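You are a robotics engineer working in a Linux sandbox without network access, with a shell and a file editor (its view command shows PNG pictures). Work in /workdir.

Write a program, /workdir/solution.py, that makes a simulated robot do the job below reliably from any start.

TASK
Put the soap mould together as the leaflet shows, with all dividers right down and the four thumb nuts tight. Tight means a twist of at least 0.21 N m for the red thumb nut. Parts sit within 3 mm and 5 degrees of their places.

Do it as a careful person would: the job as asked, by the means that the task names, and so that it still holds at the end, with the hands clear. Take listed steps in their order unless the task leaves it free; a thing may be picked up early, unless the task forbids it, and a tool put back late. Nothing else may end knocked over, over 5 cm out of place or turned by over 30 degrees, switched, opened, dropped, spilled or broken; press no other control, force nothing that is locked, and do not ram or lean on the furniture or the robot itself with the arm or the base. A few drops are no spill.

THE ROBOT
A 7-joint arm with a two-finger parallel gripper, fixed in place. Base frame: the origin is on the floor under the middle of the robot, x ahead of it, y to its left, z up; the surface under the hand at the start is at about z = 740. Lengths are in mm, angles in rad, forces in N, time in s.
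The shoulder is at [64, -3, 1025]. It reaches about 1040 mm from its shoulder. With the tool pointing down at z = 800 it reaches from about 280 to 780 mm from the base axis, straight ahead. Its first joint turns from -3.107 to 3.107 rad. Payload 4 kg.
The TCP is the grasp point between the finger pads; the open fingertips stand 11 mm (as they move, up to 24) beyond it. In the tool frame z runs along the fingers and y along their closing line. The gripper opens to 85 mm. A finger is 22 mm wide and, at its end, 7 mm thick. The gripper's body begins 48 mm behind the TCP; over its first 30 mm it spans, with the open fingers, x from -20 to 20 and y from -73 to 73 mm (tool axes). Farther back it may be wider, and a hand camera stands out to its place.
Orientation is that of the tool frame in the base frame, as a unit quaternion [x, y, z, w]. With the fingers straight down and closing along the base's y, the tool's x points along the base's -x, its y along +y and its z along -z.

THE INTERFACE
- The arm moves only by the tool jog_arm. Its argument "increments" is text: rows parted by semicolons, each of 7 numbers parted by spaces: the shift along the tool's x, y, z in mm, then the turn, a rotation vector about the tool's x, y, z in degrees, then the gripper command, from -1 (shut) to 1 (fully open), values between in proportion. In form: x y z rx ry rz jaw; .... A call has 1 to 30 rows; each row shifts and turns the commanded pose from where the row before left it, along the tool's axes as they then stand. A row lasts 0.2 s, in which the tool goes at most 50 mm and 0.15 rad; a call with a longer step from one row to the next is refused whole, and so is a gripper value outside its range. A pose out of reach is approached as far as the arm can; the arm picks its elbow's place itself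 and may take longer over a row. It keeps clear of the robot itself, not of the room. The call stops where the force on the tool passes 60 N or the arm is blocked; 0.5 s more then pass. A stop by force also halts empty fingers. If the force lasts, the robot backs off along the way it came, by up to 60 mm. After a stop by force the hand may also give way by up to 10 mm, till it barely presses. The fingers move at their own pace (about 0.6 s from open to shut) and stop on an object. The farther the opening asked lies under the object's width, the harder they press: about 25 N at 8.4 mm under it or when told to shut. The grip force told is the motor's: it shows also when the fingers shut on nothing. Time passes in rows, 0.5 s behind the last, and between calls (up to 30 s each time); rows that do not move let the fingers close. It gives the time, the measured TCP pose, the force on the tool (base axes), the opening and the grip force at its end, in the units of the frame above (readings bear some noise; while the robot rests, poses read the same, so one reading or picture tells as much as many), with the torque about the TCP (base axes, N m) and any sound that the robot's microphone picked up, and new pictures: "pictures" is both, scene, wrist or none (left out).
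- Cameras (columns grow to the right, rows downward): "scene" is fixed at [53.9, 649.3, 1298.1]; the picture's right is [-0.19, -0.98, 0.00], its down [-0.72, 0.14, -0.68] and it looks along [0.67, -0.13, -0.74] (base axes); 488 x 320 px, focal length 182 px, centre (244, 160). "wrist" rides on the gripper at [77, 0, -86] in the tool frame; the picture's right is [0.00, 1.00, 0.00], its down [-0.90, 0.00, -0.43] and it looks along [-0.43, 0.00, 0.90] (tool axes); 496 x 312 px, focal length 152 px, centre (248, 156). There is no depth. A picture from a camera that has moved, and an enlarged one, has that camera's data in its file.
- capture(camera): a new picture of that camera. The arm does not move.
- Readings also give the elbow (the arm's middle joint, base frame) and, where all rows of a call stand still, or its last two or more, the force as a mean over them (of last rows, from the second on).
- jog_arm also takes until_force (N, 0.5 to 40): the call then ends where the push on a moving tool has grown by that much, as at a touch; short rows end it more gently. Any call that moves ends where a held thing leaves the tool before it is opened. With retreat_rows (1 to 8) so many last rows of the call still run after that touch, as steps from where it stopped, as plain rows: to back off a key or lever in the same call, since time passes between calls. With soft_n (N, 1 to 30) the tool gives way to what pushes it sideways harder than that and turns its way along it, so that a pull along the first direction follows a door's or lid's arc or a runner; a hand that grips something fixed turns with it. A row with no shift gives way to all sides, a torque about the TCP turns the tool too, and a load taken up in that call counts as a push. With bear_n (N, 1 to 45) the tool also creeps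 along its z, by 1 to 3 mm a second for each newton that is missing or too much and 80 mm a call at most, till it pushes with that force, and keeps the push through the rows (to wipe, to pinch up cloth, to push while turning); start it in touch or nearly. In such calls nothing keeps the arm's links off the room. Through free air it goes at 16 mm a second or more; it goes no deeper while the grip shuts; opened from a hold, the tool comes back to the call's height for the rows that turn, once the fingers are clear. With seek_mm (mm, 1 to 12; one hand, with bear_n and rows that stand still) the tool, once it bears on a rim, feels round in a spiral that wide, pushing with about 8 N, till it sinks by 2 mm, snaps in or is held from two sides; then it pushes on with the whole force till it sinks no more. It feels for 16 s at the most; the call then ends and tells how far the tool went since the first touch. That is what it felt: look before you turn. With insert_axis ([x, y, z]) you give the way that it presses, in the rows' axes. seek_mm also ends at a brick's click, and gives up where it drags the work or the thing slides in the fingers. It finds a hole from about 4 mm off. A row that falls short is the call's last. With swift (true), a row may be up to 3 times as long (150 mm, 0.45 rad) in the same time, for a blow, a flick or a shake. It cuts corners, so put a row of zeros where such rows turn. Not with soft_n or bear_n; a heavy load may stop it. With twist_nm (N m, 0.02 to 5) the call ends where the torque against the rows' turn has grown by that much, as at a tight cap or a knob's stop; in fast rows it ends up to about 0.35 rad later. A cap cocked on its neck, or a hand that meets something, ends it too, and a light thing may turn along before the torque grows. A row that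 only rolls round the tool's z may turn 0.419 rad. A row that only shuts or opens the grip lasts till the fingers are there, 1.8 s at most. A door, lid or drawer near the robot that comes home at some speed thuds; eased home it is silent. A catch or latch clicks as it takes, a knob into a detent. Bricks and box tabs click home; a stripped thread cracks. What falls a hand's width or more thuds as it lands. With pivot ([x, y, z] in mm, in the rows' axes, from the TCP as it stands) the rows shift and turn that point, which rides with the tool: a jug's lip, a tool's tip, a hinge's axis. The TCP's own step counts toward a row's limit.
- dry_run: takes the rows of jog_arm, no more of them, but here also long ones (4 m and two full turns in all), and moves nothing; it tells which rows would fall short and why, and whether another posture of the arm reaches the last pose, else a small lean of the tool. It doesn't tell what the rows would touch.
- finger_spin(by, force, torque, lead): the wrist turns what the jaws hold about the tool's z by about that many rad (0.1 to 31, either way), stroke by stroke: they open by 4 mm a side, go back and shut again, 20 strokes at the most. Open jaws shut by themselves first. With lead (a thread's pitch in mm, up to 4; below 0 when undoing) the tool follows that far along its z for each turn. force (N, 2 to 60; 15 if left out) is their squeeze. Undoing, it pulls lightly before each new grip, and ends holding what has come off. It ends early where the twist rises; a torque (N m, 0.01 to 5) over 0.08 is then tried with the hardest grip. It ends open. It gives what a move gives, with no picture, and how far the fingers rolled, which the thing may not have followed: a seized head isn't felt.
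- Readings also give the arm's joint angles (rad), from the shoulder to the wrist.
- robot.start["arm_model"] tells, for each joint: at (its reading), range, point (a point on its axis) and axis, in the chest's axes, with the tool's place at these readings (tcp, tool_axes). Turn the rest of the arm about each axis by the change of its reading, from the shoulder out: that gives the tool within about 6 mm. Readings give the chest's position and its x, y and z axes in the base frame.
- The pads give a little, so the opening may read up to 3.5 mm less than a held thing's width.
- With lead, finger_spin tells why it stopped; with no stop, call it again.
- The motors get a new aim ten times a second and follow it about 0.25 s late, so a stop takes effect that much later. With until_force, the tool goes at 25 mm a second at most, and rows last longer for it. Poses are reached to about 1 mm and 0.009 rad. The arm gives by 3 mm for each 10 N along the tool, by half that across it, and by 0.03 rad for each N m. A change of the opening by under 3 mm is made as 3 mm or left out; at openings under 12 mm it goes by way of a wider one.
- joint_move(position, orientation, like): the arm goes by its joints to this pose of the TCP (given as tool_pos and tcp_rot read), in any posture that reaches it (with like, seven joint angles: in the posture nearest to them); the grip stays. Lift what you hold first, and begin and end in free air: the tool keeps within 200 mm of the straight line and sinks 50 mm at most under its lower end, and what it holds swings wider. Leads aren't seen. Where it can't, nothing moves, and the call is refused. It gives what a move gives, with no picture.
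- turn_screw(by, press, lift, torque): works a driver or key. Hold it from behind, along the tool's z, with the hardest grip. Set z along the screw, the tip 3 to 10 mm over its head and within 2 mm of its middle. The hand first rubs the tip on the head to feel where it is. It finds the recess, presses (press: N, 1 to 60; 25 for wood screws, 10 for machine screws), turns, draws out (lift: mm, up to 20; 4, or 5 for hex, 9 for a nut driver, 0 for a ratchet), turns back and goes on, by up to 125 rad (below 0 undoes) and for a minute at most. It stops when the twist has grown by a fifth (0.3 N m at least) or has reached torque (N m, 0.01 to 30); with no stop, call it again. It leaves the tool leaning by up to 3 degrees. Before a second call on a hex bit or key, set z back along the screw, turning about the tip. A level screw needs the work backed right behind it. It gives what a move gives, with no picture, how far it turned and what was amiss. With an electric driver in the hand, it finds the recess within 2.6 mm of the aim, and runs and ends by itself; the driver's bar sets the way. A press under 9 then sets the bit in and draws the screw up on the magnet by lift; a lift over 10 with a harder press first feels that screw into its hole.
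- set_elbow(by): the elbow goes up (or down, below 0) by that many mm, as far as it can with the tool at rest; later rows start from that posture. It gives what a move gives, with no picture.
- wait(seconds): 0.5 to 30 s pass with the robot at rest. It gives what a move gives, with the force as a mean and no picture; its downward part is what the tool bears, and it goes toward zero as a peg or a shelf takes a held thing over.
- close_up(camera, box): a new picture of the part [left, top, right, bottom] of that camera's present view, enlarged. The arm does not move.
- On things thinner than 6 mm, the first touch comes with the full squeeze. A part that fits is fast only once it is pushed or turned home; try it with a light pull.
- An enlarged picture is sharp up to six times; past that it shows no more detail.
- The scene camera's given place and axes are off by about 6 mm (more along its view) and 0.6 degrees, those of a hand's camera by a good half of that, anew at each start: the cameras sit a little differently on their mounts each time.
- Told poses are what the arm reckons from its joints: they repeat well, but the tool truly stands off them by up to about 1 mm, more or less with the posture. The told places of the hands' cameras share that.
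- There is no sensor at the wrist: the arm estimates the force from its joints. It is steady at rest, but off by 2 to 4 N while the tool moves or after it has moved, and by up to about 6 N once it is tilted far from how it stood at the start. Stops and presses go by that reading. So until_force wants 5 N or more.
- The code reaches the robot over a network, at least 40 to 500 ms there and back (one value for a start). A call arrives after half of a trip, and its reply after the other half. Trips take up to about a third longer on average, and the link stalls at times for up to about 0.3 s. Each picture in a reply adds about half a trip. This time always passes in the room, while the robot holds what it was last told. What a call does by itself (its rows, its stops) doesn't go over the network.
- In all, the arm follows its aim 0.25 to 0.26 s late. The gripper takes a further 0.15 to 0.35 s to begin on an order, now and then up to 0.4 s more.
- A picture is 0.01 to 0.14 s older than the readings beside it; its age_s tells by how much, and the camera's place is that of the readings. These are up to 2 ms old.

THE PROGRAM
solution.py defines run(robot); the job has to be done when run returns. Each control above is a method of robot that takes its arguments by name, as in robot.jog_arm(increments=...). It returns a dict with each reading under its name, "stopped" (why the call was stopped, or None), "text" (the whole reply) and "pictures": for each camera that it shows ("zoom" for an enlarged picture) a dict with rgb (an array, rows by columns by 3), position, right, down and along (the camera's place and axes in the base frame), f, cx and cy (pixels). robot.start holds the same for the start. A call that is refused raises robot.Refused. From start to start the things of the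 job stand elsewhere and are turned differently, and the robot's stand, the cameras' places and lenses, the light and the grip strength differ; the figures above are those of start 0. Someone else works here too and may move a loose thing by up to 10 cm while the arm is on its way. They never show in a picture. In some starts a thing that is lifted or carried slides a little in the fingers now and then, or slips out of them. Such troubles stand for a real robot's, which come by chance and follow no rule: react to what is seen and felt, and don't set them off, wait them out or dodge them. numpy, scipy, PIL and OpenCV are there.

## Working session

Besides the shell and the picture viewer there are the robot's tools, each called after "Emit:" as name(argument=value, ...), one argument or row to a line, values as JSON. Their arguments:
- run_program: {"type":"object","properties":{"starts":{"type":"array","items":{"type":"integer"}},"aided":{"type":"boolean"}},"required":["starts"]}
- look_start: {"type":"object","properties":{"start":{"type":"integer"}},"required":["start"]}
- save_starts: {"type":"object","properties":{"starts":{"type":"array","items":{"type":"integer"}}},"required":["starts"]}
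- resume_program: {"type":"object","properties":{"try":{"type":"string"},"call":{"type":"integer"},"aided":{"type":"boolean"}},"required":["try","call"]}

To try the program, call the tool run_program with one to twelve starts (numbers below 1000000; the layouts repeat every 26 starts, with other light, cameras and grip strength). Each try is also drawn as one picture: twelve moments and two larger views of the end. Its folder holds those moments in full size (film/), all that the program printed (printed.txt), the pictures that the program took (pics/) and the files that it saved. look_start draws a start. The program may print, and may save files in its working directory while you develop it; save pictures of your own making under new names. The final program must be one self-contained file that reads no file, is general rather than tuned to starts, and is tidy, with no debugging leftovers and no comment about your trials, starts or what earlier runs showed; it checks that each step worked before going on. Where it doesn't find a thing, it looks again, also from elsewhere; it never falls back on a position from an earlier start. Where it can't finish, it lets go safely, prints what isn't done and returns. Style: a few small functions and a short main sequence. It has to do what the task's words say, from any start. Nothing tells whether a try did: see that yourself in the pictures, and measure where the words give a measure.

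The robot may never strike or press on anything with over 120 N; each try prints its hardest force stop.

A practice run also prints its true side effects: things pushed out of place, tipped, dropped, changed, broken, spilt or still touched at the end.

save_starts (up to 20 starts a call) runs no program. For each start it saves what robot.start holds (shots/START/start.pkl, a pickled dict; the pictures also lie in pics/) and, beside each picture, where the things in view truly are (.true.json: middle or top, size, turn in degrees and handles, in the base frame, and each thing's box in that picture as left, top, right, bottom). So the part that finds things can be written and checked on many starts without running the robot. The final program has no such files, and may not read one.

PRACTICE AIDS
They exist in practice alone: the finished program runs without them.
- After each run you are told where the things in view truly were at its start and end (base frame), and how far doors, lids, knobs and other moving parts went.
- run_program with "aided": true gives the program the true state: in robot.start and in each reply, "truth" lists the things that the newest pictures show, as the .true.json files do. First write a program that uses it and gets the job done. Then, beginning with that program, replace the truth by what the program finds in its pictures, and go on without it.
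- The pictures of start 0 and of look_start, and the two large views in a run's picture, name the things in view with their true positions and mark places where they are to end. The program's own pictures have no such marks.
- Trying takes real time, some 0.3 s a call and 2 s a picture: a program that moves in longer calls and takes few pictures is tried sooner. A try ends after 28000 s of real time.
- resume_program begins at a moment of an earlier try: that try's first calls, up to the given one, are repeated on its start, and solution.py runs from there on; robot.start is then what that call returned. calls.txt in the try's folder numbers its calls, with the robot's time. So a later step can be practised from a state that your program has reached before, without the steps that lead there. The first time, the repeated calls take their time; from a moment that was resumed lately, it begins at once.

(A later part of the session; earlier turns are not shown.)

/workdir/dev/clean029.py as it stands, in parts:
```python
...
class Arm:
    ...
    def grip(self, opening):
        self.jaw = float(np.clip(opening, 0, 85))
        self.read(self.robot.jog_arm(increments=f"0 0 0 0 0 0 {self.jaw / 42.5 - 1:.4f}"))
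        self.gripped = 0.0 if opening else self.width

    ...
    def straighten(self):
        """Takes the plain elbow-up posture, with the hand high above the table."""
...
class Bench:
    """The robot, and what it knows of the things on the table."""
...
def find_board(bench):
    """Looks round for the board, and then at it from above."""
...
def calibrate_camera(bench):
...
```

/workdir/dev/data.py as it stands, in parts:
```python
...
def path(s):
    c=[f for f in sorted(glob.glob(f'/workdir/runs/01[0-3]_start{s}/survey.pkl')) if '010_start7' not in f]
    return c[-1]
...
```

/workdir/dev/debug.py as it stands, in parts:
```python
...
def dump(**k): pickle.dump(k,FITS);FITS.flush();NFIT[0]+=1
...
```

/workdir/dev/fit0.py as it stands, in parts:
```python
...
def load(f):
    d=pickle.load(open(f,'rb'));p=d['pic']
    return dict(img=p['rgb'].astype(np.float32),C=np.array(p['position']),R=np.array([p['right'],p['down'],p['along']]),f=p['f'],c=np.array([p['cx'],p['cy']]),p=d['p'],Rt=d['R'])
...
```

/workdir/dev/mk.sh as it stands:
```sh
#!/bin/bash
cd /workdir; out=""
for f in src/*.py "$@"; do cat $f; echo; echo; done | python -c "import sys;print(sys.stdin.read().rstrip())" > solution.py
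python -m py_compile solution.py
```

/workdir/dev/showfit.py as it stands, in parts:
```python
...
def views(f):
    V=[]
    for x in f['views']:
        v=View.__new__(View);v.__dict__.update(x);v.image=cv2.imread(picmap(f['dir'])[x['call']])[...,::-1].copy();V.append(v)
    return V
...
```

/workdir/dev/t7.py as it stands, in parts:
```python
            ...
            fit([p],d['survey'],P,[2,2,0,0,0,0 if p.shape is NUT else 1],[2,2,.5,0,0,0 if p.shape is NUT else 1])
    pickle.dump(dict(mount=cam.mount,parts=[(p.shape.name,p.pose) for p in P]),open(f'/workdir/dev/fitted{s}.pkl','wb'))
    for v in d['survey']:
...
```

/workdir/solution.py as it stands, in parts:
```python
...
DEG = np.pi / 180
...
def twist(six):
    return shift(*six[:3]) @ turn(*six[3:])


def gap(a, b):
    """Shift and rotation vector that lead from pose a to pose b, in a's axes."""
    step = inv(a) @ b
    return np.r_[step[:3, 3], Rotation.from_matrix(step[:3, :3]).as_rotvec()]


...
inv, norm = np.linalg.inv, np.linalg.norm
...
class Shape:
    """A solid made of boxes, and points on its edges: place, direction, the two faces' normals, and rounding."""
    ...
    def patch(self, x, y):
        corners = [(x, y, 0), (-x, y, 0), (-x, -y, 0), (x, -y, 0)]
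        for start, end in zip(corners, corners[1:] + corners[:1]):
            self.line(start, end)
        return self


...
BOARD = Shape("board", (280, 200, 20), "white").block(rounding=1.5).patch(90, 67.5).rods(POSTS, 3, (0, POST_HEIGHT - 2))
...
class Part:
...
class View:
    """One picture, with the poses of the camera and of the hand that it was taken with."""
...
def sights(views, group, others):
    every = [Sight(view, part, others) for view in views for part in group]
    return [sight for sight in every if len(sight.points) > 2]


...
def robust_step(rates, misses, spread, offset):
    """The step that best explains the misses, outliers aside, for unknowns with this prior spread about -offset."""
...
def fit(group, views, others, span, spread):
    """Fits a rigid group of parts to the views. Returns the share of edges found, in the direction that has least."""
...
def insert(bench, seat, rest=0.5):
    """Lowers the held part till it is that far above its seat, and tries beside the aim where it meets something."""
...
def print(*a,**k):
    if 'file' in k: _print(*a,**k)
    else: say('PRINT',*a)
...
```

View /workdir/runs/029_start58/film.png

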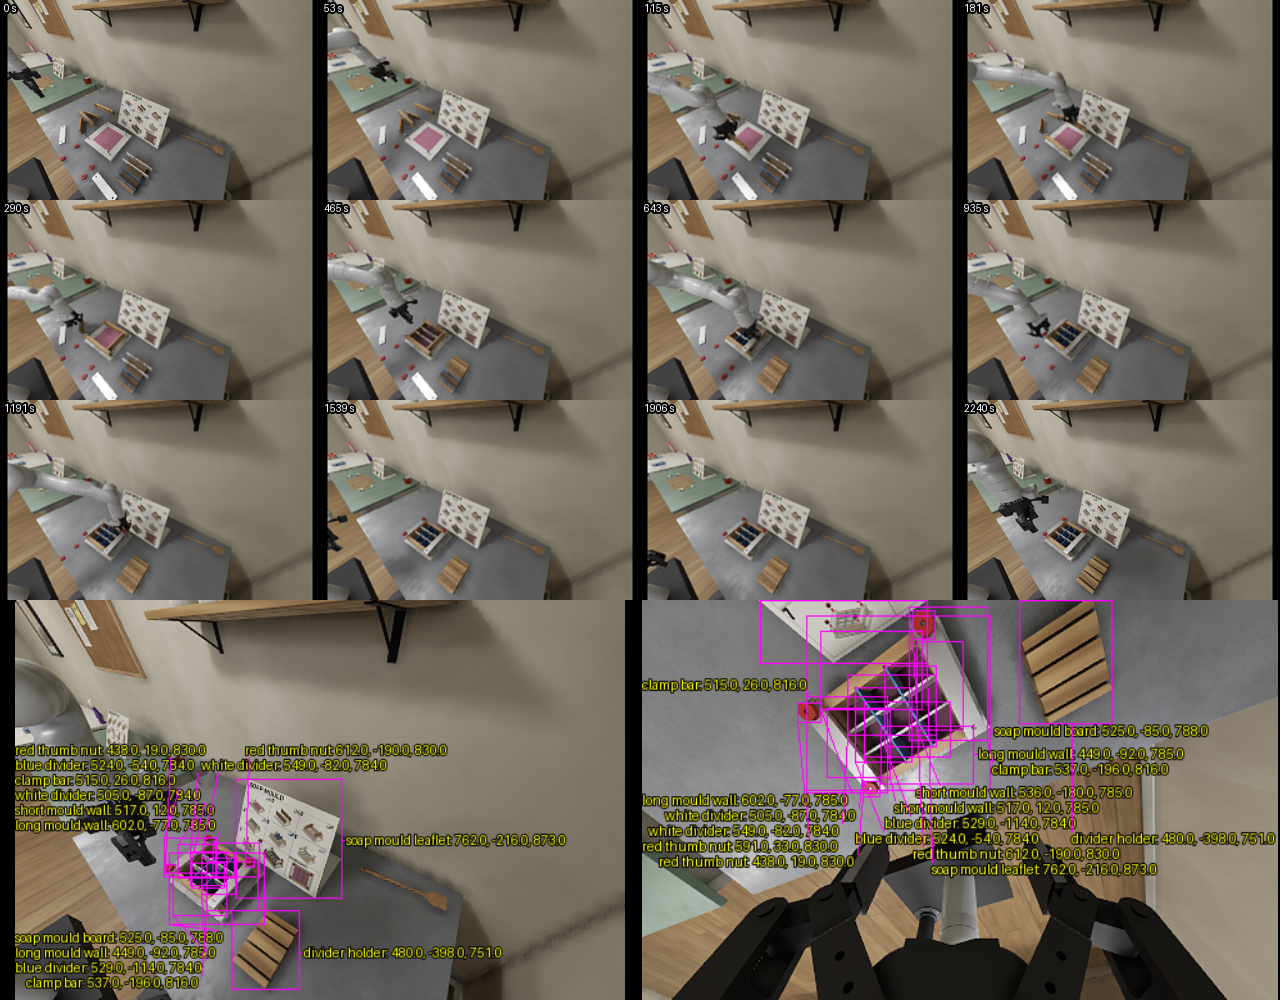

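```bash
cd /workdir; sed -n '676,695p' runs/029_start58/calls.txt | awk '{printf "%s %s %s | ", $1,$2,$4}'; grep -h "EVENT trouble.*slipped\|EVENT text" runs/02[0-4]*/log.txt | cut -c1-170 | head -40
```

```text
676 1454.3 close_up | 677 1455.8 jog_arm | 678 1457.6 jog_arm | 679 1460.5 jog_arm | 680 1460.6 close_up | 681 1462.2 jog_arm | 682 1465.0 jog_arm | 683 1466.2 jog_arm | 684 1466.2 close_up | 685 1466.4 close_up | 686 1466.5 close_up | 687 1468.3 jog_arm | 688 1471.2 jog_arm | 689 1472.4 jog_arm | 690 1474.4 jog_arm | 691 1477.6 jog_arm | 692 1479.2 jog_arm | 693 1480.4 jog_arm | 694 1481.6 joint_move | 695 1484.6 jog_arm | [160 c115] EVENT text stopped in row 4: the held thing left the tool; the commanded pose is now the measured one
[160 c115] EVENT trouble 1 the part slipped out of the fingers
[497 c349] EVENT text stopped in row 6: the held thing left the tool; the commanded pose is now the measured one
[497 c349] EVENT trouble 6 the part slipped out of the fingers
[174 c116] EVENT text heard: thud
[1737 c907] EVENT text heard: thud
[2076 c1112] EVENT text stopped in row 6: the held thing left the tool; the commanded pose is now the measured one
[2076 c1112] EVENT trouble 7 the part slipped out of the fingers
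[2360 c1271] EVENT text stopped in row 4: the held thing left the tool; the commanded pose is now the measured one
[2360 c1271] EVENT trouble 9 the part slipped out of the fingers
[2546 c1380] EVENT text heard: thud
[918 c591] EVENT text heard: thud
[1050 c693] EVENT text heard: thud
[231 c116] EVENT text heard: thud
[498 c264] EVENT text heard: thud
[217 c116] EVENT text heard: thud
[839 c419] EVENT text heard: thud
[1008 c521] EVENT text heard: thud
[2917 c1753] EVENT text heard: thud
[4022 c2484] EVENT text heard: thud | stops so far: 1, the hardest at 60 N
[1293 c728] EVENT text heard: thud
[1545 c888] EVENT text heard: thud
[1807 c1059] EVENT text heard: thud
[791 c436] EVENT text stopped in row 5: the held thing left the tool; the commanded pose is now the measured one
[791 c436] EVENT trouble 8 the part slipped out of the fingers
[1029 c588] EVENT text stopped in row 5: the held thing left the tool; the commanded pose is now the measured one
[1029 c588] EVENT trouble 9 the part slipped out of the fingers
[171 c120] EVENT text stopped in row 6: the held thing left the tool; the commanded pose is now the measured one
[171 c120] EVENT trouble 1 the part slipped out of the fingers
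[258 c192] EVENT text stopped in row 30: the held thing left the tool; the commanded pose is now the measured one
[258 c192] EVENT trouble 1 the part slipped out of the fingers
```

```bash
cd /workdir; cat > dev/caldata.py <<'EOF'
import pickle
def calibrate(camera,board,views):
    pickle.dump(dict(views=views,board=B0[0],told=camera.told_mount),open('cal.pkl','wb')) if 0 else pickle.dump(dict(views=[dict(rgb=v.image,f=v.focal,cx=v.centre[0],cy=v.centre[1],tool=v.tool,opening=v.opening) for v in views],board=B0[0],told=camera.told_mount),open('cal.pkl','wb'))
    return 1
B0=[None]
def run(robot):
    b=Bench(robot);b.arm.grip(85);b.arm.straighten();find_board(b);B0[0]=b.board.pose;calibrate_camera(b)
EOF
dev/mk.sh dev/caldata.py
```

```text
(no output)
```

Emit:
run_program(
  starts=[59,0,1,3,5,8,10,12,14,16,19,21],
)

```text
start 59: the program ran to its end; ended at 32 s after 20 calls; force stops 0; side effects: none; picture: runs/032_start59/film.png
truly, at the start (base frame, mm): soap mould board middle [576.0, 317.0, 788.0], turned -50.0 degrees; long mould wall middle [458.0, 761.0, 765.0], turned -37.0 degrees; short mould wall middle [300.0, 534.0, 765.0], turned -37.0 degrees; long mould wall middle [345.0, 565.0, 765.0], turned 131.0 degrees; short mould wall middle [286.0, 451.0, 765.0], turned -44.0 degrees; white divider middle [810.0, 144.0, 772.0], turned -52.0 degrees; blue divider middle [750.0, 97.0, 772.0], turned -52.0 degrees; clamp bar middle [261.0, 353.0, 746.0], turned -23.0 degrees; white divider middle [840.0, 167.0, 772.0], turned -52.0 degrees; blue divider middle [780.0, 121.0, 772.0], turned -52.0 degrees; clamp bar middle [679.0, -24.0, 746.0], turned 26.0 degrees; red thumb nut middle [332.0, 234.0, 748.0], turned 90.0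 degrees; red thumb nut middle [427.0, 262.0, 748.0], turned -21.0 degrees; red thumb nut middle [377.0, 163.0, 748.0], turned 4.0 degrees; red thumb nut middle [486.0, 166.0, 748.0], turned -106.0 degrees
truly, at the end (base frame, mm): soap mould board middle [576.0, 317.0, 788.0], turned -50.0 degrees; long mould wall middle [458.0, 761.0, 765.0], turned -37.0 degrees; short mould wall middle [300.0, 534.0, 765.0], turned -37.0 degrees; long mould wall middle [345.0, 565.0, 765.0], turned 131.0 degrees; short mould wall middle [286.0, 451.0, 765.0], turned -44.0 degrees; white divider middle [810.0, 144.0, 772.0], turned -52.0 degrees; blue divider middle [750.0, 97.0, 772.0], turned -52.0 degrees; clamp bar middle [261.0, 353.0, 746.0], turned -23.0 degrees; white divider middle [840.0, 167.0, 772.0], turned -52.0 degrees; blue divider middle [780.0, 121.0, 772.0], turned -52.0 degrees; clamp bar middle [679.0, -24.0, 746.0], turned 26.0 degrees; red thumb nut middle [332.0, 234.0, 748.0], turned 90.0 degrees; red thumb nut middle [427.0, 262.0, 748.0], turned -21.0 degrees; red thumb nut middle [377.0, 163.0, 748.0], turned 4.0 degrees; red thumb nut middle [486.0, 166.0, 748.0], turned -106.0 degrees; soap mould leaflet middle [781.0, 474.0, 873.0], turned -38.0 degrees

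start 0: the program ran to its end; ended at 33 s after 19 calls; force stops 0; side effects: none; picture: runs/032_start0/film.png
truly, at the start (base frame, mm): soap mould board middle [452.0, 327.0, 788.0], turned -44.0 degrees; long mould wall middle [433.0, 632.0, 765.0], turned -67.0 degrees; short mould wall middle [212.0, 521.0, 765.0], turned -51.0 degrees; long mould wall middle [242.0, 597.0, 765.0], turned -48.0 degrees; short mould wall middle [229.0, 438.0, 765.0], turned -53.0 degrees; white divider middle [683.0, 202.0, 772.0], turned -48.0 degrees; blue divider middle [627.0, 151.0, 772.0], turned -48.0 degrees; clamp bar middle [142.0, 403.0, 746.0], turned -53.0 degrees; white divider middle [711.0, 228.0, 772.0], turned -48.0 degrees; blue divider middle [655.0, 176.0, 772.0], turned -48.0 degrees; clamp bar middle [500.0, 81.0, 746.0], turned 31.0 degrees; red thumb nut middle [258.0, 269.0, 748.0], turned 86.0 degrees; red thumb nut middle [343.0, 180.0, 748.0], turned 124.0 degrees; red thumb nut middle [407.0, 171.0, 748.0], turned -39.0 degrees; red thumb nut middle [373.0, 122.0, 748.0], turned 94.0 degrees
truly, at the end (base frame, mm): soap mould board middle [452.0, 327.0, 788.0], turned -44.0 degrees; long mould wall middle [433.0, 632.0, 765.0], turned -67.0 degrees; short mould wall middle [212.0, 521.0, 765.0], turned -51.0 degrees; long mould wall middle [242.0, 597.0, 765.0], turned -48.0 degrees; short mould wall middle [229.0, 438.0, 765.0], turned -53.0 degrees; white divider middle [683.0, 202.0, 772.0], turned -48.0 degrees; blue divider middle [627.0, 151.0, 772.0], turned -48.0 degrees; clamp bar middle [142.0, 403.0, 746.0], turned -53.0 degrees; white divider middle [711.0, 228.0, 772.0], turned -48.0 degrees; blue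 divider middle [655.0, 176.0, 772.0], turned -48.0 degrees; clamp bar middle [500.0, 81.0, 746.0], turned 31.0 degrees; red thumb nut middle [258.0, 269.0, 748.0], turned 86.0 degrees; red thumb nut middle [343.0, 180.0, 748.0], turned 124.0 degrees; red thumb nut middle [407.0, 171.0, 748.0], turned -39.0 degrees; red thumb nut middle [373.0, 122.0, 748.0], turned 94.0 degrees; soap mould leaflet middle [743.0, 436.0, 873.0], turned -46.0 degrees

start 1: the program ran to its end; ended at 35 s after 19 calls; force stops 0; side effects: none; picture: runs/032_start1/film.png
truly, at the start (base frame, mm): soap mould board middle [485.0, 324.0, 788.0], turned -51.0 degrees; long mould wall middle [330.0, 626.0, 765.0], turned -54.0 degrees; short mould wall middle [238.0, 504.0, 765.0], turned -52.0 degrees; long mould wall middle [226.0, 613.0, 765.0], turned -57.0 degrees; short mould wall middle [218.0, 458.0, 765.0], turned -50.0 degrees; white divider middle [756.0, 159.0, 772.0], turned -39.0 degrees; blue divider middle [708.0, 100.0, 772.0], turned -39.0 degrees; clamp bar middle [149.0, 388.0, 746.0], turned 99.0 degrees; white divider middle [780.0, 188.0, 772.0], turned -39.0 degrees; blue divider middle [732.0, 129.0, 772.0], turned -39.0 degrees; clamp bar middle [592.0, 40.0, 746.0], turned 164.0 degrees; red thumb nut middle [282.0, 312.0, 748.0], turned -108.0 degrees; red thumb nut middle [295.0, 201.0, 748.0], turned -149.0 degrees; red thumb nut middle [394.0, 172.0, 748.0], turned -57.0 degrees; red thumb nut middle [397.0, 91.0, 748.0], turned 2.0 degrees
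truly, at the end (base frame, mm): soap mould board middle [485.0, 324.0, 788.0], turned -51.0 degrees; long mould wall middle [330.0, 626.0, 765.0], turned -54.0 degrees; short mould wall middle [238.0, 504.0, 765.0], turned -52.0 degrees; long mould wall middle [226.0, 613.0, 765.0], turned -57.0 degrees; short mould wall middle [218.0, 458.0, 765.0], turned -50.0 degrees; white divider middle [756.0, 159.0, 772.0], turned -39.0 degrees; blue divider middle [708.0, 100.0, 772.0], turned -39.0 degrees; clamp bar middle [149.0, 388.0, 746.0], turned 99.0 degrees; white divider middle [780.0, 188.0, 772.0], turned -39.0 degrees; blue divider middle [732.0, 129.0, 772.0], turned -39.0 degrees; clamp bar middle [592.0, 40.0, 746.0], turned 164.0 degrees; red thumb nut middle [295.0, 201.0, 748.0], turned -149.0 degrees; red thumb nut middle [394.0, 172.0, 748.0], turned -57.0 degrees; red thumb nut middle [397.0, 91.0, 748.0], turned 2.0 degrees; soap mould leaflet middle [696.0, 545.0, 873.0], turned -39.0 degrees; divider holder middle [744.0, 144.0, 751.0], turned -39.0 degrees

start 3: the program ran to its end; ended at 38 s after 20 calls; force stops 0; side effects: none; picture: runs/032_start3/film.png
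truly, at the start (base frame, mm): soap mould board middle [498.0, 341.0, 788.0], turned -41.0 degrees; long mould wall middle [316.0, 705.0, 765.0], turned 145.0 degrees; short mould wall middle [272.0, 506.0, 765.0], turned -38.0 degrees; long mould wall middle [261.0, 590.0, 765.0], turned -40.0 degrees; short mould wall middle [264.0, 459.0, 765.0], turned -47.0 degrees; white divider middle [716.0, 114.0, 772.0], turned -68.0 degrees; blue divider middle [646.0, 86.0, 772.0], turned -68.0 degrees; clamp bar middle [201.0, 376.0, 746.0], turned -50.0 degrees; white divider middle [751.0, 128.0, 772.0], turned -68.0 degrees; blue divider middle [681.0, 100.0, 772.0], turned -68.0 degrees; clamp bar middle [536.0, 26.0, 746.0], turned -64.0 degrees; red thumb nut middle [204.0, 261.0, 748.0], turned -75.0 degrees; red thumb nut middle [362.0, 131.0, 748.0], turned 37.0 degrees; red thumb nut middle [317.0, 247.0, 748.0], turned -73.0 degrees; red thumb nut middle [432.0, 163.0, 748.0], turned 3.0 degrees; divider holder middle [698.0, 107.0, 751.0], turned -68.0 degrees
truly, at the end (base frame, mm): soap mould board middle [498.0, 341.0, 788.0], turned -41.0 degrees; long mould wall middle [316.0, 705.0, 765.0], turned 145.0 degrees; short mould wall middle [272.0, 506.0, 765.0], turned -38.0 degrees; long mould wall middle [261.0, 590.0, 765.0], turned -40.0 degrees; short mould wall middle [264.0, 459.0, 765.0], turned -47.0 degrees; white divider middle [716.0, 114.0, 772.0], turned -68.0 degrees; blue divider middle [646.0, 86.0, 772.0], turned -68.0 degrees; clamp bar middle [201.0, 376.0, 746.0], turned -50.0 degrees; white divider middle [751.0, 128.0, 772.0], turned -68.0 degrees; blue divider middle [681.0, 100.0, 772.0], turned -68.0 degrees; clamp bar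 middle [536.0, 26.0, 746.0], turned -64.0 degrees; red thumb nut middle [204.0, 261.0, 748.0], turned -75.0 degrees; red thumb nut middle [362.0, 131.0, 748.0], turned 37.0 degrees; red thumb nut middle [317.0, 247.0, 748.0], turned -73.0 degrees; red thumb nut middle [432.0, 163.0, 748.0], turned 3.0 degrees; soap mould leaflet middle [694.0, 545.0, 873.0], turned -35.0 degrees

start 5: the program ran to its end; ended at 33 s after 21 calls; force stops 0; side effects: none; picture: runs/032_start5/film.png
truly, at the start (base frame, mm): soap mould board middle [576.0, 335.0, 788.0], turned -39.0 degrees; long mould wall middle [359.0, 637.0, 765.0], turned -35.0 degrees; short mould wall middle [308.0, 510.0, 765.0], turned -53.0 degrees; long mould wall middle [323.0, 577.0, 765.0], turned -49.0 degrees; short mould wall middle [283.0, 467.0, 765.0], turned -45.0 degrees; white divider middle [794.0, 161.0, 772.0], turned -27.0 degrees; blue divider middle [760.0, 93.0, 772.0], turned -27.0 degrees; clamp bar middle [215.0, 461.0, 746.0], turned -50.0 degrees; white divider middle [811.0, 195.0, 772.0], turned -27.0 degrees; blue divider middle [777.0, 127.0, 772.0], turned -27.0 degrees; clamp bar middle [680.0, -14.0, 746.0], turned -175.0 degrees; red thumb nut middle [347.0, 325.0, 748.0], turned -129.0 degrees; red thumb nut middle [483.0, 203.0, 748.0], turned 133.0 degrees; red thumb nut middle [406.0, 253.0, 748.0], turned 66.0 degrees; red thumb nut middle [451.0, 151.0, 748.0], turned 171.0 degrees
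truly, at the end (base frame, mm): soap mould board middle [576.0, 335.0, 788.0], turned -39.0 degrees; long mould wall middle [359.0, 637.0, 765.0], turned -35.0 degrees; short mould wall middle [308.0, 510.0, 765.0], turned -53.0 degrees; long mould wall middle [323.0, 577.0, 765.0], turned -49.0 degrees; short mould wall middle [283.0, 467.0, 765.0], turned -45.0 degrees; white divider middle [794.0, 161.0, 772.0], turned -27.0 degrees; blue divider middle [760.0, 93.0, 772.0], turned -27.0 degrees; clamp bar middle [215.0, 461.0, 746.0], turned -50.0 degrees; white divider middle [811.0, 195.0, 772.0], turned -27.0 degrees; blue divider middle [777.0, 127.0, 772.0], turned -27.0 degrees; clamp bar middle [680.0, -14.0, 746.0], turned -175.0 degrees; red thumb nut middle [347.0, 325.0, 748.0], turned -129.0 degrees; red thumb nut middle [483.0, 203.0, 748.0], turned 133.0 degrees; red thumb nut middle [406.0, 253.0, 748.0], turned 66.0 degrees; red thumb nut middle [451.0, 151.0, 748.0], turned 171.0 degrees; soap mould leaflet middle [732.0, 515.0, 873.0], turned -48.0 degrees

start 8: the program ran to its end; ended at 37 s after 20 calls; force stops 0; side effects: none; picture: runs/032_start8/film.png
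truly, at the start (base frame, mm): soap mould board middle [504.0, 295.0, 788.0], turned -46.0 degrees; long mould wall middle [317.0, 607.0, 765.0], turned 128.0 degrees; short mould wall middle [310.0, 463.0, 765.0], turned -37.0 degrees; long mould wall middle [320.0, 521.0, 765.0], turned -47.0 degrees; short mould wall middle [224.0, 456.0, 765.0], turned -49.0 degrees; white divider middle [762.0, 88.0, 772.0], turned -19.0 degrees; blue divider middle [737.0, 16.0, 772.0], turned -19.0 degrees; clamp bar middle [268.0, 323.0, 746.0], turned 139.0 degrees; white divider middle [774.0, 124.0, 772.0], turned -19.0 degrees; blue divider middle [750.0, 52.0, 772.0], turned -19.0 degrees; clamp bar middle [572.0, -4.0, 746.0], turned 115.0 degrees; red thumb nut middle [269.0, 240.0, 748.0], turned -59.0 degrees; red thumb nut middle [361.0, 137.0, 748.0], turned -45.0 degrees; red thumb nut middle [429.0, 75.0, 748.0], turned 117.0 degrees; red thumb nut middle [620.0, 130.0, 748.0], turned -61.0 degrees
truly, at the end (base frame, mm): soap mould board middle [504.0, 295.0, 788.0], turned -46.0 degrees; long mould wall middle [317.0, 607.0, 765.0], turned 128.0 degrees; short mould wall middle [310.0, 463.0, 765.0], turned -37.0 degrees; long mould wall middle [320.0, 521.0, 765.0], turned -47.0 degrees; short mould wall middle [224.0, 456.0, 765.0], turned -49.0 degrees; white divider middle [762.0, 88.0, 772.0], turned -19.0 degrees; blue divider middle [737.0, 16.0, 772.0], turned -19.0 degrees; clamp bar middle [268.0, 323.0, 746.0], turned 139.0 degrees; white divider middle [774.0, 124.0, 772.0], turned -19.0 degrees; blue divider middle [750.0, 52.0, 772.0], turned -19.0 degrees; clamp bar middle [572.0, -4.0, 746.0], turned 115.0 degrees; red thumb nut middle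 [269.0, 240.0, 748.0], turned -59.0 degrees; red thumb nut middle [361.0, 137.0, 748.0], turned -45.0 degrees; red thumb nut middle [429.0, 75.0, 748.0], turned 117.0 degrees; red thumb nut middle [620.0, 130.0, 748.0], turned -61.0 degrees; soap mould leaflet middle [722.0, 515.0, 873.0], turned -39.0 degrees

start 10: the program ran to its end; ended at 37 s after 19 calls; force stops 0; side effects: none; picture: runs/032_start10/film.png
truly, at the start (base frame, mm): soap mould board middle [522.0, 386.0, 788.0], turned -45.0 degrees; long mould wall middle [405.0, 688.0, 765.0], turned -48.0 degrees; short mould wall middle [255.0, 580.0, 765.0], turned -57.0 degrees; long mould wall middle [317.0, 611.0, 765.0], turned -37.0 degrees; short mould wall middle [241.0, 439.0, 765.0], turned -41.0 degrees; white divider middle [780.0, 155.0, 772.0], turned -50.0 degrees; blue divider middle [722.0, 107.0, 772.0], turned -50.0 degrees; clamp bar middle [161.0, 418.0, 746.0], turned -39.0 degrees; white divider middle [810.0, 180.0, 772.0], turned -50.0 degrees; blue divider middle [751.0, 131.0, 772.0], turned -50.0 degrees; clamp bar middle [565.0, 96.0, 746.0], turned -38.0 degrees; red thumb nut middle [364.0, 306.0, 748.0], turned 158.0 degrees; red thumb nut middle [340.0, 232.0, 748.0], turned 93.0 degrees; red thumb nut middle [406.0, 273.0, 748.0], turned 106.0 degrees; red thumb nut middle [422.0, 167.0, 748.0], turned 4.0 degrees
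truly, at the end (base frame, mm): soap mould board middle [522.0, 386.0, 788.0], turned -45.0 degrees; long mould wall middle [405.0, 688.0, 765.0], turned -48.0 degrees; short mould wall middle [255.0, 580.0, 765.0], turned -57.0 degrees; long mould wall middle [317.0, 611.0, 765.0], turned -37.0 degrees; short mould wall middle [241.0, 439.0, 765.0], turned -41.0 degrees; white divider middle [780.0, 155.0, 772.0], turned -50.0 degrees; blue divider middle [722.0, 107.0, 772.0], turned -50.0 degrees; clamp bar middle [161.0, 418.0, 746.0], turned -39.0 degrees; white divider middle [810.0, 180.0, 772.0], turned -50.0 degrees; blue divider middle [751.0, 131.0, 772.0], turned -50.0 degrees; clamp bar middle [565.0, 96.0, 746.0], turned -38.0 degrees; red thumb nut middle [340.0, 232.0, 748.0], turned 93.0 degrees; red thumb nut middle [406.0, 273.0, 748.0], turned 106.0 degrees; red thumb nut middle [422.0, 167.0, 748.0], turned 4.0 degrees; soap mould leaflet middle [682.0, 622.0, 873.0], turned -51.0 degrees; divider holder middle [766.0, 143.0, 751.0], turned -50.0 degrees

start 12: the program ran to its end; ended at 32 s after 20 calls; force stops 0; side effects: none; picture: runs/032_start12/film.png
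truly, at the start (base frame, mm): soap mould board middle [539.0, 321.0, 788.0], turned -45.0 degrees; long mould wall middle [343.0, 641.0, 765.0], turned -37.0 degrees; short mould wall middle [314.0, 518.0, 765.0], turned -43.0 degrees; long mould wall middle [333.0, 565.0, 765.0], turned -41.0 degrees; short mould wall middle [316.0, 426.0, 765.0], turned -47.0 degrees; white divider middle [713.0, 76.0, 772.0], turned -34.0 degrees; blue divider middle [671.0, 13.0, 772.0], turned -34.0 degrees; clamp bar middle [223.0, 387.0, 746.0], turned -39.0 degrees; white divider middle [734.0, 108.0, 772.0], turned -34.0 degrees; blue divider middle [692.0, 45.0, 772.0], turned -34.0 degrees; clamp bar middle [580.0, 5.0, 746.0], turned 135.0 degrees; red thumb nut middle [341.0, 283.0, 748.0], turned 23.0 degrees; red thumb nut middle [378.0, 228.0, 748.0], turned 74.0 degrees; red thumb nut middle [484.0, 145.0, 748.0], turned 88.0 degrees; red thumb nut middle [553.0, 114.0, 748.0], turned 81.0 degrees; soap mould leaflet middle [676.0, 578.0, 873.0], turned -33.0 degrees
truly, at the end (base frame, mm): soap mould board middle [539.0, 321.0, 788.0], turned -45.0 degrees; long mould wall middle [343.0, 641.0, 765.0], turned -37.0 degrees; short mould wall middle [314.0, 518.0, 765.0], turned -43.0 degrees; long mould wall middle [333.0, 565.0, 765.0], turned -41.0 degrees; short mould wall middle [316.0, 426.0, 765.0], turned -47.0 degrees; white divider middle [713.0, 76.0, 772.0], turned -34.0 degrees; blue divider middle [671.0, 13.0, 772.0], turned -34.0 degrees; clamp bar middle [223.0, 387.0, 746.0], turned -39.0 degrees; white divider middle [734.0, 108.0, 772.0], turned -34.0 degrees; blue divider middle [692.0, 45.0, 772.0], turned -34.0 degrees; clamp bar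 middle [580.0, 5.0, 746.0], turned 135.0 degrees; red thumb nut middle [341.0, 283.0, 748.0], turned 23.0 degrees; red thumb nut middle [378.0, 228.0, 748.0], turned 74.0 degrees; red thumb nut middle [484.0, 145.0, 748.0], turned 88.0 degrees; red thumb nut middle [553.0, 114.0, 748.0], turned 81.0 degrees; soap mould leaflet middle [676.0, 578.0, 873.0], turned -33.0 degrees

start 14: the program ran to its end; ended at 41 s after 20 calls; force stops 0; side effects: none; picture: runs/032_start14/film.png
truly, at the start (base frame, mm): soap mould board middle [524.0, -115.0, 788.0], turned -93.0 degrees; long mould wall middle [680.0, 297.0, 765.0], turned 109.0 degrees; short mould wall middle [507.0, 194.0, 765.0], turned -106.0 degrees; long mould wall middle [581.0, 202.0, 765.0], turned -80.0 degrees; short mould wall middle [433.0, 130.0, 765.0], turned -70.0 degrees; white divider middle [589.0, -410.0, 772.0], turned -108.0 degrees; blue divider middle [516.0, -386.0, 772.0], turned -108.0 degrees; clamp bar middle [347.0, 200.0, 746.0], turned 104.0 degrees; white divider middle [625.0, -421.0, 772.0], turned -108.0 degrees; blue divider middle [552.0, -398.0, 772.0], turned -108.0 degrees; clamp bar middle [336.0, -344.0, 746.0], turned -113.0 degrees; red thumb nut middle [346.0, -15.0, 748.0], turned -113.0 degrees; red thumb nut middle [313.0, -77.0, 748.0], turned 81.0 degrees; red thumb nut middle [378.0, -110.0, 748.0], turned -15.0 degrees; red thumb nut middle [307.0, -141.0, 748.0], turned 7.0 degrees
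truly, at the end (base frame, mm): soap mould board middle [524.0, -115.0, 788.0], turned -93.0 degrees; long mould wall middle [680.0, 297.0, 765.0], turned 109.0 degrees; short mould wall middle [507.0, 194.0, 765.0], turned -106.0 degrees; long mould wall middle [581.0, 202.0, 765.0], turned -80.0 degrees; short mould wall middle [433.0, 130.0, 765.0], turned -70.0 degrees; white divider middle [589.0, -410.0, 772.0], turned -108.0 degrees; blue divider middle [516.0, -386.0, 772.0], turned -108.0 degrees; clamp bar middle [347.0, 200.0, 746.0], turned 104.0 degrees; white divider middle [625.0, -421.0, 772.0], turned -108.0 degrees; blue divider middle [552.0, -398.0, 772.0], turned -108.0 degrees; clamp bar middle [336.0, -344.0, 746.0], turned -113.0 degrees; red thumb nut middle [378.0, -110.0, 748.0], turned -15.0 degrees; red thumb nut middle [307.0, -141.0, 748.0], turned 7.0 degrees; soap mould leaflet middle [811.0, -81.0, 873.0], turned -81.0 degrees; divider holder middle [570.0, -404.0, 751.0], turned -108.0 degrees

start 16: the program ran to its end; ended at 45 s after 19 calls; force stops 0; side effects: none; picture: runs/032_start16/film.png
truly, at the start (base frame, mm): soap mould board middle [427.0, 441.0, 788.0], turned -45.0 degrees; long mould wall middle [260.0, 764.0, 765.0], turned -40.0 degrees; short mould wall middle [190.0, 575.0, 765.0], turned -44.0 degrees; long mould wall middle [212.0, 688.0, 765.0], turned -36.0 degrees; short mould wall middle [149.0, 509.0, 765.0], turned -42.0 degrees; white divider middle [670.0, 193.0, 772.0], turned -46.0 degrees; blue divider middle [615.0, 140.0, 772.0], turned -46.0 degrees; clamp bar middle [68.0, 478.0, 746.0], turned -62.0 degrees; white divider middle [697.0, 219.0, 772.0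], turned -46.0 degrees; blue divider middle [643.0, 166.0, 772.0], turned -46.0 degrees; clamp bar middle [261.0, 252.0, 746.0], turned -44.0 degrees; red thumb nut middle [246.0, 376.0, 748.0], turned -136.0 degrees; red thumb nut middle [200.0, 396.0, 748.0], turned -64.0 degrees; red thumb nut middle [408.0, 227.0, 748.0], turned 35.0 degrees; red thumb nut middle [378.0, 136.0, 748.0], turned 102.0 degrees; divider holder middle [656.0, 179.0, 751.0], turned -46.0 degrees
truly, at the end (base frame, mm): soap mould board middle [427.0, 441.0, 788.0], turned -45.0 degrees; long mould wall middle [260.0, 764.0, 765.0], turned -40.0 degrees; short mould wall middle [190.0, 575.0, 765.0], turned -44.0 degrees; long mould wall middle [212.0, 688.0, 765.0], turned -36.0 degrees; short mould wall middle [149.0, 509.0, 765.0], turned -42.0 degrees; white divider middle [670.0, 193.0, 772.0], turned -46.0 degrees; blue divider middle [615.0, 140.0, 772.0], turned -46.0 degrees; clamp bar middle [68.0, 478.0, 746.0], turned -62.0 degrees; white divider middle [697.0, 219.0, 772.0], turned -46.0 degrees; blue divider middle [643.0, 166.0, 772.0], turned -46.0 degrees; clamp bar middle [261.0, 252.0, 746.0], turned -44.0 degrees; red thumb nut middle [246.0, 376.0, 748.0], turned -136.0 degrees; red thumb nut middle [200.0, 396.0, 748.0], turned -64.0 degrees; red thumb nut middle [408.0, 227.0, 748.0], turned 35.0 degrees; red thumb nut middle [378.0, 136.0, 748.0], turned 102.0 degrees; soap mould leaflet middle [646.0, 572.0, 873.0], turned -44.0 degrees

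start 19: the program ran to its end; ended at 44 s after 21 calls; force stops 0; side effects: none; picture: runs/032_start19/film.png
truly, at the start (base frame, mm): soap mould board middle [551.0, 241.0, 788.0], turned 134.0 degrees; long mould wall middle [457.0, 659.0, 765.0], turned 89.0 degrees; short mould wall middle [350.0, 397.0, 765.0], turned -33.0 degrees; long mould wall middle [364.0, 536.0, 765.0], turned -32.0 degrees; short mould wall middle [334.0, 347.0, 765.0], turned -45.0 degrees; white divider middle [810.0, 100.0, 772.0], turned -44.0 degrees; blue divider middle [758.0, 45.0, 772.0], turned -44.0 degrees; clamp bar middle [212.0, 328.0, 746.0], turned -66.0 degrees; white divider middle [836.0, 128.0, 772.0], turned -44.0 degrees; blue divider middle [784.0, 73.0, 772.0], turned -44.0 degrees; clamp bar middle [670.0, -78.0, 746.0], turned 117.0 degrees; red thumb nut middle [300.0, 225.0, 748.0], turned 177.0 degrees; red thumb nut middle [364.0, 166.0, 748.0], turned 48.0 degrees; red thumb nut middle [478.0, 100.0, 748.0], turned 157.0 degrees; red thumb nut middle [555.0, 11.0, 748.0], turned -37.0 degrees
truly, at the end (base frame, mm): soap mould board middle [551.0, 241.0, 788.0], turned 134.0 degrees; long mould wall middle [457.0, 659.0, 765.0], turned 89.0 degrees; short mould wall middle [350.0, 397.0, 765.0], turned -33.0 degrees; long mould wall middle [364.0, 536.0, 765.0], turned -32.0 degrees; short mould wall middle [334.0, 347.0, 765.0], turned -45.0 degrees; white divider middle [810.0, 100.0, 772.0], turned -44.0 degrees; blue divider middle [758.0, 45.0, 772.0], turned -44.0 degrees; clamp bar middle [212.0, 328.0, 746.0], turned -66.0 degrees; white divider middle [836.0, 128.0, 772.0], turned -44.0 degrees; blue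 divider middle [784.0, 73.0, 772.0], turned -44.0 degrees; clamp bar middle [670.0, -78.0, 746.0], turned 117.0 degrees; red thumb nut middle [300.0, 225.0, 748.0], turned 177.0 degrees; red thumb nut middle [364.0, 166.0, 748.0], turned 48.0 degrees; red thumb nut middle [478.0, 100.0, 748.0], turned 157.0 degrees; red thumb nut middle [555.0, 11.0, 748.0], turned -37.0 degrees; soap mould leaflet middle [785.0, 421.0, 873.0], turned -36.0 degrees

start 21: the program ran to its end; ended at 36 s after 19 calls; force stops 0; side effects: none; picture: runs/032_start21/film.png
truly, at the start (base frame, mm): soap mould board middle [524.0, 433.0, 788.0], turned -41.0 degrees; long mould wall middle [240.0, 398.0, 765.0], turned -37.0 degrees; short mould wall middle [290.0, 598.0, 765.0], turned -49.0 degrees; long mould wall middle [291.0, 700.0, 765.0], turned -57.0 degrees; short mould wall middle [279.0, 537.0, 765.0], turned -53.0 degrees; white divider middle [748.0, 282.0, 772.0], turned -29.0 degrees; blue divider middle [711.0, 215.0, 772.0], turned -29.0 degrees; clamp bar middle [244.0, 484.0, 746.0], turned -45.0 degrees; white divider middle [767.0, 315.0, 772.0], turned -29.0 degrees; blue divider middle [729.0, 249.0, 772.0], turned -29.0 degrees; clamp bar middle [694.0, 101.0, 746.0], turned -47.0 degrees; red thumb nut middle [350.0, 385.0, 748.0], turned -95.0 degrees; red thumb nut middle [372.0, 296.0, 748.0], turned -1.0 degrees; red thumb nut middle [498.0, 236.0, 748.0], turned -32.0 degrees; red thumb nut middle [435.0, 212.0, 748.0], turned -11.0 degrees
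truly, at the end (base frame, mm): soap mould board middle [524.0, 433.0, 788.0], turned -41.0 degrees; long mould wall middle [240.0, 398.0, 765.0], turned -37.0 degrees; short mould wall middle [290.0, 598.0, 765.0], turned -49.0 degrees; long mould wall middle [291.0, 700.0, 765.0], turned -57.0 degrees; short mould wall middle [279.0, 537.0, 765.0], turned -53.0 degrees; white divider middle [748.0, 282.0, 772.0], turned -29.0 degrees; blue divider middle [711.0, 215.0, 772.0], turned -29.0 degrees; clamp bar middle [244.0, 484.0, 746.0], turned -45.0 degrees; white divider middle [767.0, 315.0, 772.0], turned -29.0 degrees; blue divider middle [729.0, 249.0, 772.0], turned -29.0 degrees; clamp bar middle [694.0, 101.0, 746.0], turned -47.0 degrees; red thumb nut middle [350.0, 385.0, 748.0], turned -95.0 degrees; red thumb nut middle [372.0, 296.0, 748.0], turned -1.0 degrees; red thumb nut middle [498.0, 236.0, 748.0], turned -32.0 degrees; red thumb nut middle [435.0, 212.0, 748.0], turned -11.0 degrees; soap mould leaflet middle [723.0, 581.0, 873.0], turned -48.0 degrees
```

```bash
cd /workdir; dev/mk.sh; cp solution.py dev/sol.py; cat > dev/c1.py <<'EOF'
import sys,pickle,glob,time;sys.path.insert(0,'/workdir/dev')
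import sol;from sol import *
np.set_printoptions(suppress=True,linewidth=200,precision=2)
U=np.array([1,1,1,DEG,DEG,DEG])
class C: pass
PAD=Shape("pad",(180,135,0),"pink").patch(90,67.5)
def old(camera,board,views):
    fit([board], [v for v in views if norm(v.tool-views[0].tool)<1], [], [10, 10, 0, 0, 0, 4], [10, 10, 0, 0, 0, 4])
    return calibrate(camera,board,views)
def new(camera,board,views):
    spread = np.r_[4, 4, 6, [0.5 * DEG] * 3, 20, 20, 20, 0, 0, 5 * DEG]
    for shape,reach in [(PAD,r) for r in (24,24,12,6)]+[(BOARD,r) for r in (4,2,2)]:
        seen = sights(views, [Part(shape,board.pose)], [])
        rates = np.vstack([np.c_[-sight.rates(sight.view.pose), sight.rates(board.pose)] for sight in seen])
        misses = np.concatenate([sight.misses(reach) for sight in seen])
        step = robust_step(rates*2/reach, misses*2/reach, spread, np.r_[gap(camera.told_mount, camera.mount), np.zeros(6)])
        camera.mount, board.pose = camera.mount @ twist(step[:6]), board.pose @ twist(step[6:])
        for view in views:
            view.pose = view.tool @ camera.mount
    return np.mean(abs(misses - rates @ step) < 1)
def go(d,told,bp,f):
    c=C();c.told_mount=c.mount=told;b=Part(BOARD,bp);V=[View(v,v['tool'],told,v['opening']) for v in d['views']]
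    q=f(c,b,V);return q,c.mount,b.pose
rng=np.random.default_rng(0)
for f in sorted(glob.glob('/workdir/runs/032*/cal.pkl')):
    d=pickle.load(open(f,'rb'));out=[]
    for m in (old,new):
        t=time.time();q,M,P=go(d,d['told'],d['board'],m);out.append(f'{q:.2f} {gap(d["told"],M)/U} z{P[2,3]:.1f} {time.time()-t:.1f}s')
    res=[]
    for k in range(8):
        told=M@twist(rng.normal(size=6)*[5,5,9,.5,.5,.5]*U);bp=P@twist(np.r_[rng.normal(size=2)*6,0,0,0,rng.normal()*DEG]);bp[2,3]=760+rng.normal()*2
        res.append([go(d,told,bp,m)[0] for m in (old,new)])
    print(f[-20:-8],*out,'\n    ',gap(d['board'],P)[[0,1,5]]/U[[0,1,5]],np.array(res).T.round(2).tolist(),flush=True)
EOF
python dev/c1.py
```

```text
s/032_start0 0.96 [-3.62 -3.01 -2.64 -0.06  0.41  0.07] z759.5 0.3s 0.96 [-3.62 -3.   -2.65 -0.06  0.41  0.07] z759.5 0.1s 
     [-0.84  3.34  0.12] [[0.96, 0.41, 0.97, 0.96, 0.32, 0.57, 0.5, 0.49], [0.96, 0.96, 0.97, 0.96, 0.96, 0.96, 0.96, 0.96]]
s/032_start1 0.97 [ 0.59 -3.18 -1.04 -0.43  0.25 -0.05] z759.4 0.3s 0.98 [ 0.59 -3.17 -1.05 -0.43  0.25 -0.05] z759.4 0.1s 
     [ 1.52 -0.63  0.29] [[0.98, 0.53, 0.9, 0.98, 0.6, 0.97, 0.98, 0.98], [0.98, 0.98, 0.98, 0.98, 0.98, 0.97, 0.98, 0.98]]
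/032_start10 0.97 [ 0.41 -0.44 -0.63  0.14  0.23 -0.25] z759.3 0.3s 0.97 [ 0.41 -0.47 -0.65  0.13  0.22 -0.24] z759.3 0.1s 
     [0.71 1.28 0.37] [[0.67, 0.6, 0.97, 0.51, 0.56, 0.84, 0.5, 0.45], [0.97, 0.97, 0.97, 0.97, 0.97, 0.97, 0.97, 0.97]]
/032_start12 0.93 [ 1.36  2.19  5.1  -0.25  0.11 -0.13] z759.5 0.3s 0.93 [ 1.36  2.2   5.12 -0.24  0.11 -0.13] z759.5 0.1s 
     [-0.52 -7.49  0.09] [[0.27, 0.42, 0.93, 0.41, 0.61, 0.41, 0.34, 0.48], [0.92, 0.93, 0.92, 0.92, 0.92, 0.93, 0.93, 0.93]]
/032_start14 0.96 [ 2.02 -0.06  2.54  0.09  0.49  0.01] z760.3 0.3s 0.96 [ 2.02 -0.06  2.55  0.09  0.49  0.01] z760.3 0.1s 
     [ 4.82 -2.05  0.26] [[0.42, 0.96, 0.41, 0.43, 0.26, 0.96, 0.44, 0.66], [0.96, 0.96, 0.96, 0.96, 0.96, 0.96, 0.96, 0.96]]
/032_start16 0.96 [ 0.12  0.96 -0.33  0.04 -0.2   0.5 ] z760.0 0.3s 0.96 [ 0.12  0.96 -0.33  0.04 -0.2   0.5 ] z760.0 0.1s 
     [ 0.4  -1.02 -0.63] [[0.43, 0.38, 0.52, 0.31, 0.61, 0.72, 0.26, 0.42], [0.96, 0.96, 0.96, 0.96, 0.96, 0.96, 0.96, 0.96]]
/032_start19 0.97 [-0.11  0.11  2.24 -0.41 -0.14 -0.37] z760.5 0.3s 0.97 [-0.11  0.11  2.24 -0.41 -0.14 -0.37] z760.5 0.1s 
     [-4.26 -3.7   0.07] [[0.77, 0.97, 0.51, 0.97, 0.72, 0.64, 0.6, 0.97], [0.97, 0.97, 0.97, 0.97, 0.97, 0.97, 0.97, 0.97]]
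/032_start21 0.97 [-1.29 -1.79 -0.85  0.01 -0.13 -0.04] z759.1 0.3s 0.97 [-1.29 -1.78 -0.84  0.01 -0.13 -0.04] z759.1 0.1s 
     [-2.47  2.35 -0.08] [[0.97, 0.61, 0.52, 0.72, 0.49, 0.97, 0.53, 0.54], [0.97, 0.97, 0.96, 0.96, 0.97, 0.96, 0.96, 0.97]]
s/032_start3 0.61 [ 1.07 -1.65  3.28 -0.17  0.13  0.84] z758.2 0.3s 0.94 [ 4.26 -1.53  1.17 -0.26  0.34  0.05] z760.3 0.1s 
     [ 6.14 -2.8   0.03] [[0.55, 0.49, 0.21, 0.94, 0.41, 0.44, 0.94, 0.93], [0.94, 0.94, 0.94, 0.94, 0.94, 0.94, 0.94, 0.94]]
s/032_start5 0.94 [-1.2   0.07 -0.62  0.09  0.03 -0.32] z758.6 0.3s 0.94 [-1.21  0.09 -0.63  0.09  0.03 -0.32] z758.6 0.1s 
     [-2.37  1.62  0.23] [[0.63, 0.58, 0.46, 0.35, 0.57, 0.36, 0.5, 0.95], [0.94, 0.94, 0.94, 0.37, 0.94, 0.94, 0.94, 0.95]]
/032_start59 0.76 [  4.17   2.69 -16.8    0.64  -0.04  -0.11] z772.9 0.3s 0.96 [ 4.18 -2.66 -5.1   0.68 -0.05 -0.11] z760.0 0.1s 
     [ 4.53  8.42 -0.01] [[0.96, 0.32, 0.96, 0.96, 0.96, 0.62, 0.47, 0.96], [0.96, 0.96, 0.96, 0.96, 0.96, 0.96, 0.96, 0.96]]
s/032_start8 0.96 [ 3.3  -0.46 -5.55 -0.02 -0.18  0.29] z759.4 0.3s 0.96 [ 3.3  -0.47 -5.56 -0.02 -0.18  0.29] z759.4 0.1s 
     [ 3.42  1.62 -0.36] [[0.96, 0.58, 0.43, 0.49, 0.5, 0.39, 0.43, 0.96], [0.96, 0.96, 0.96, 0.96, 0.96, 0.96, 0.96, 0.96]]
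```

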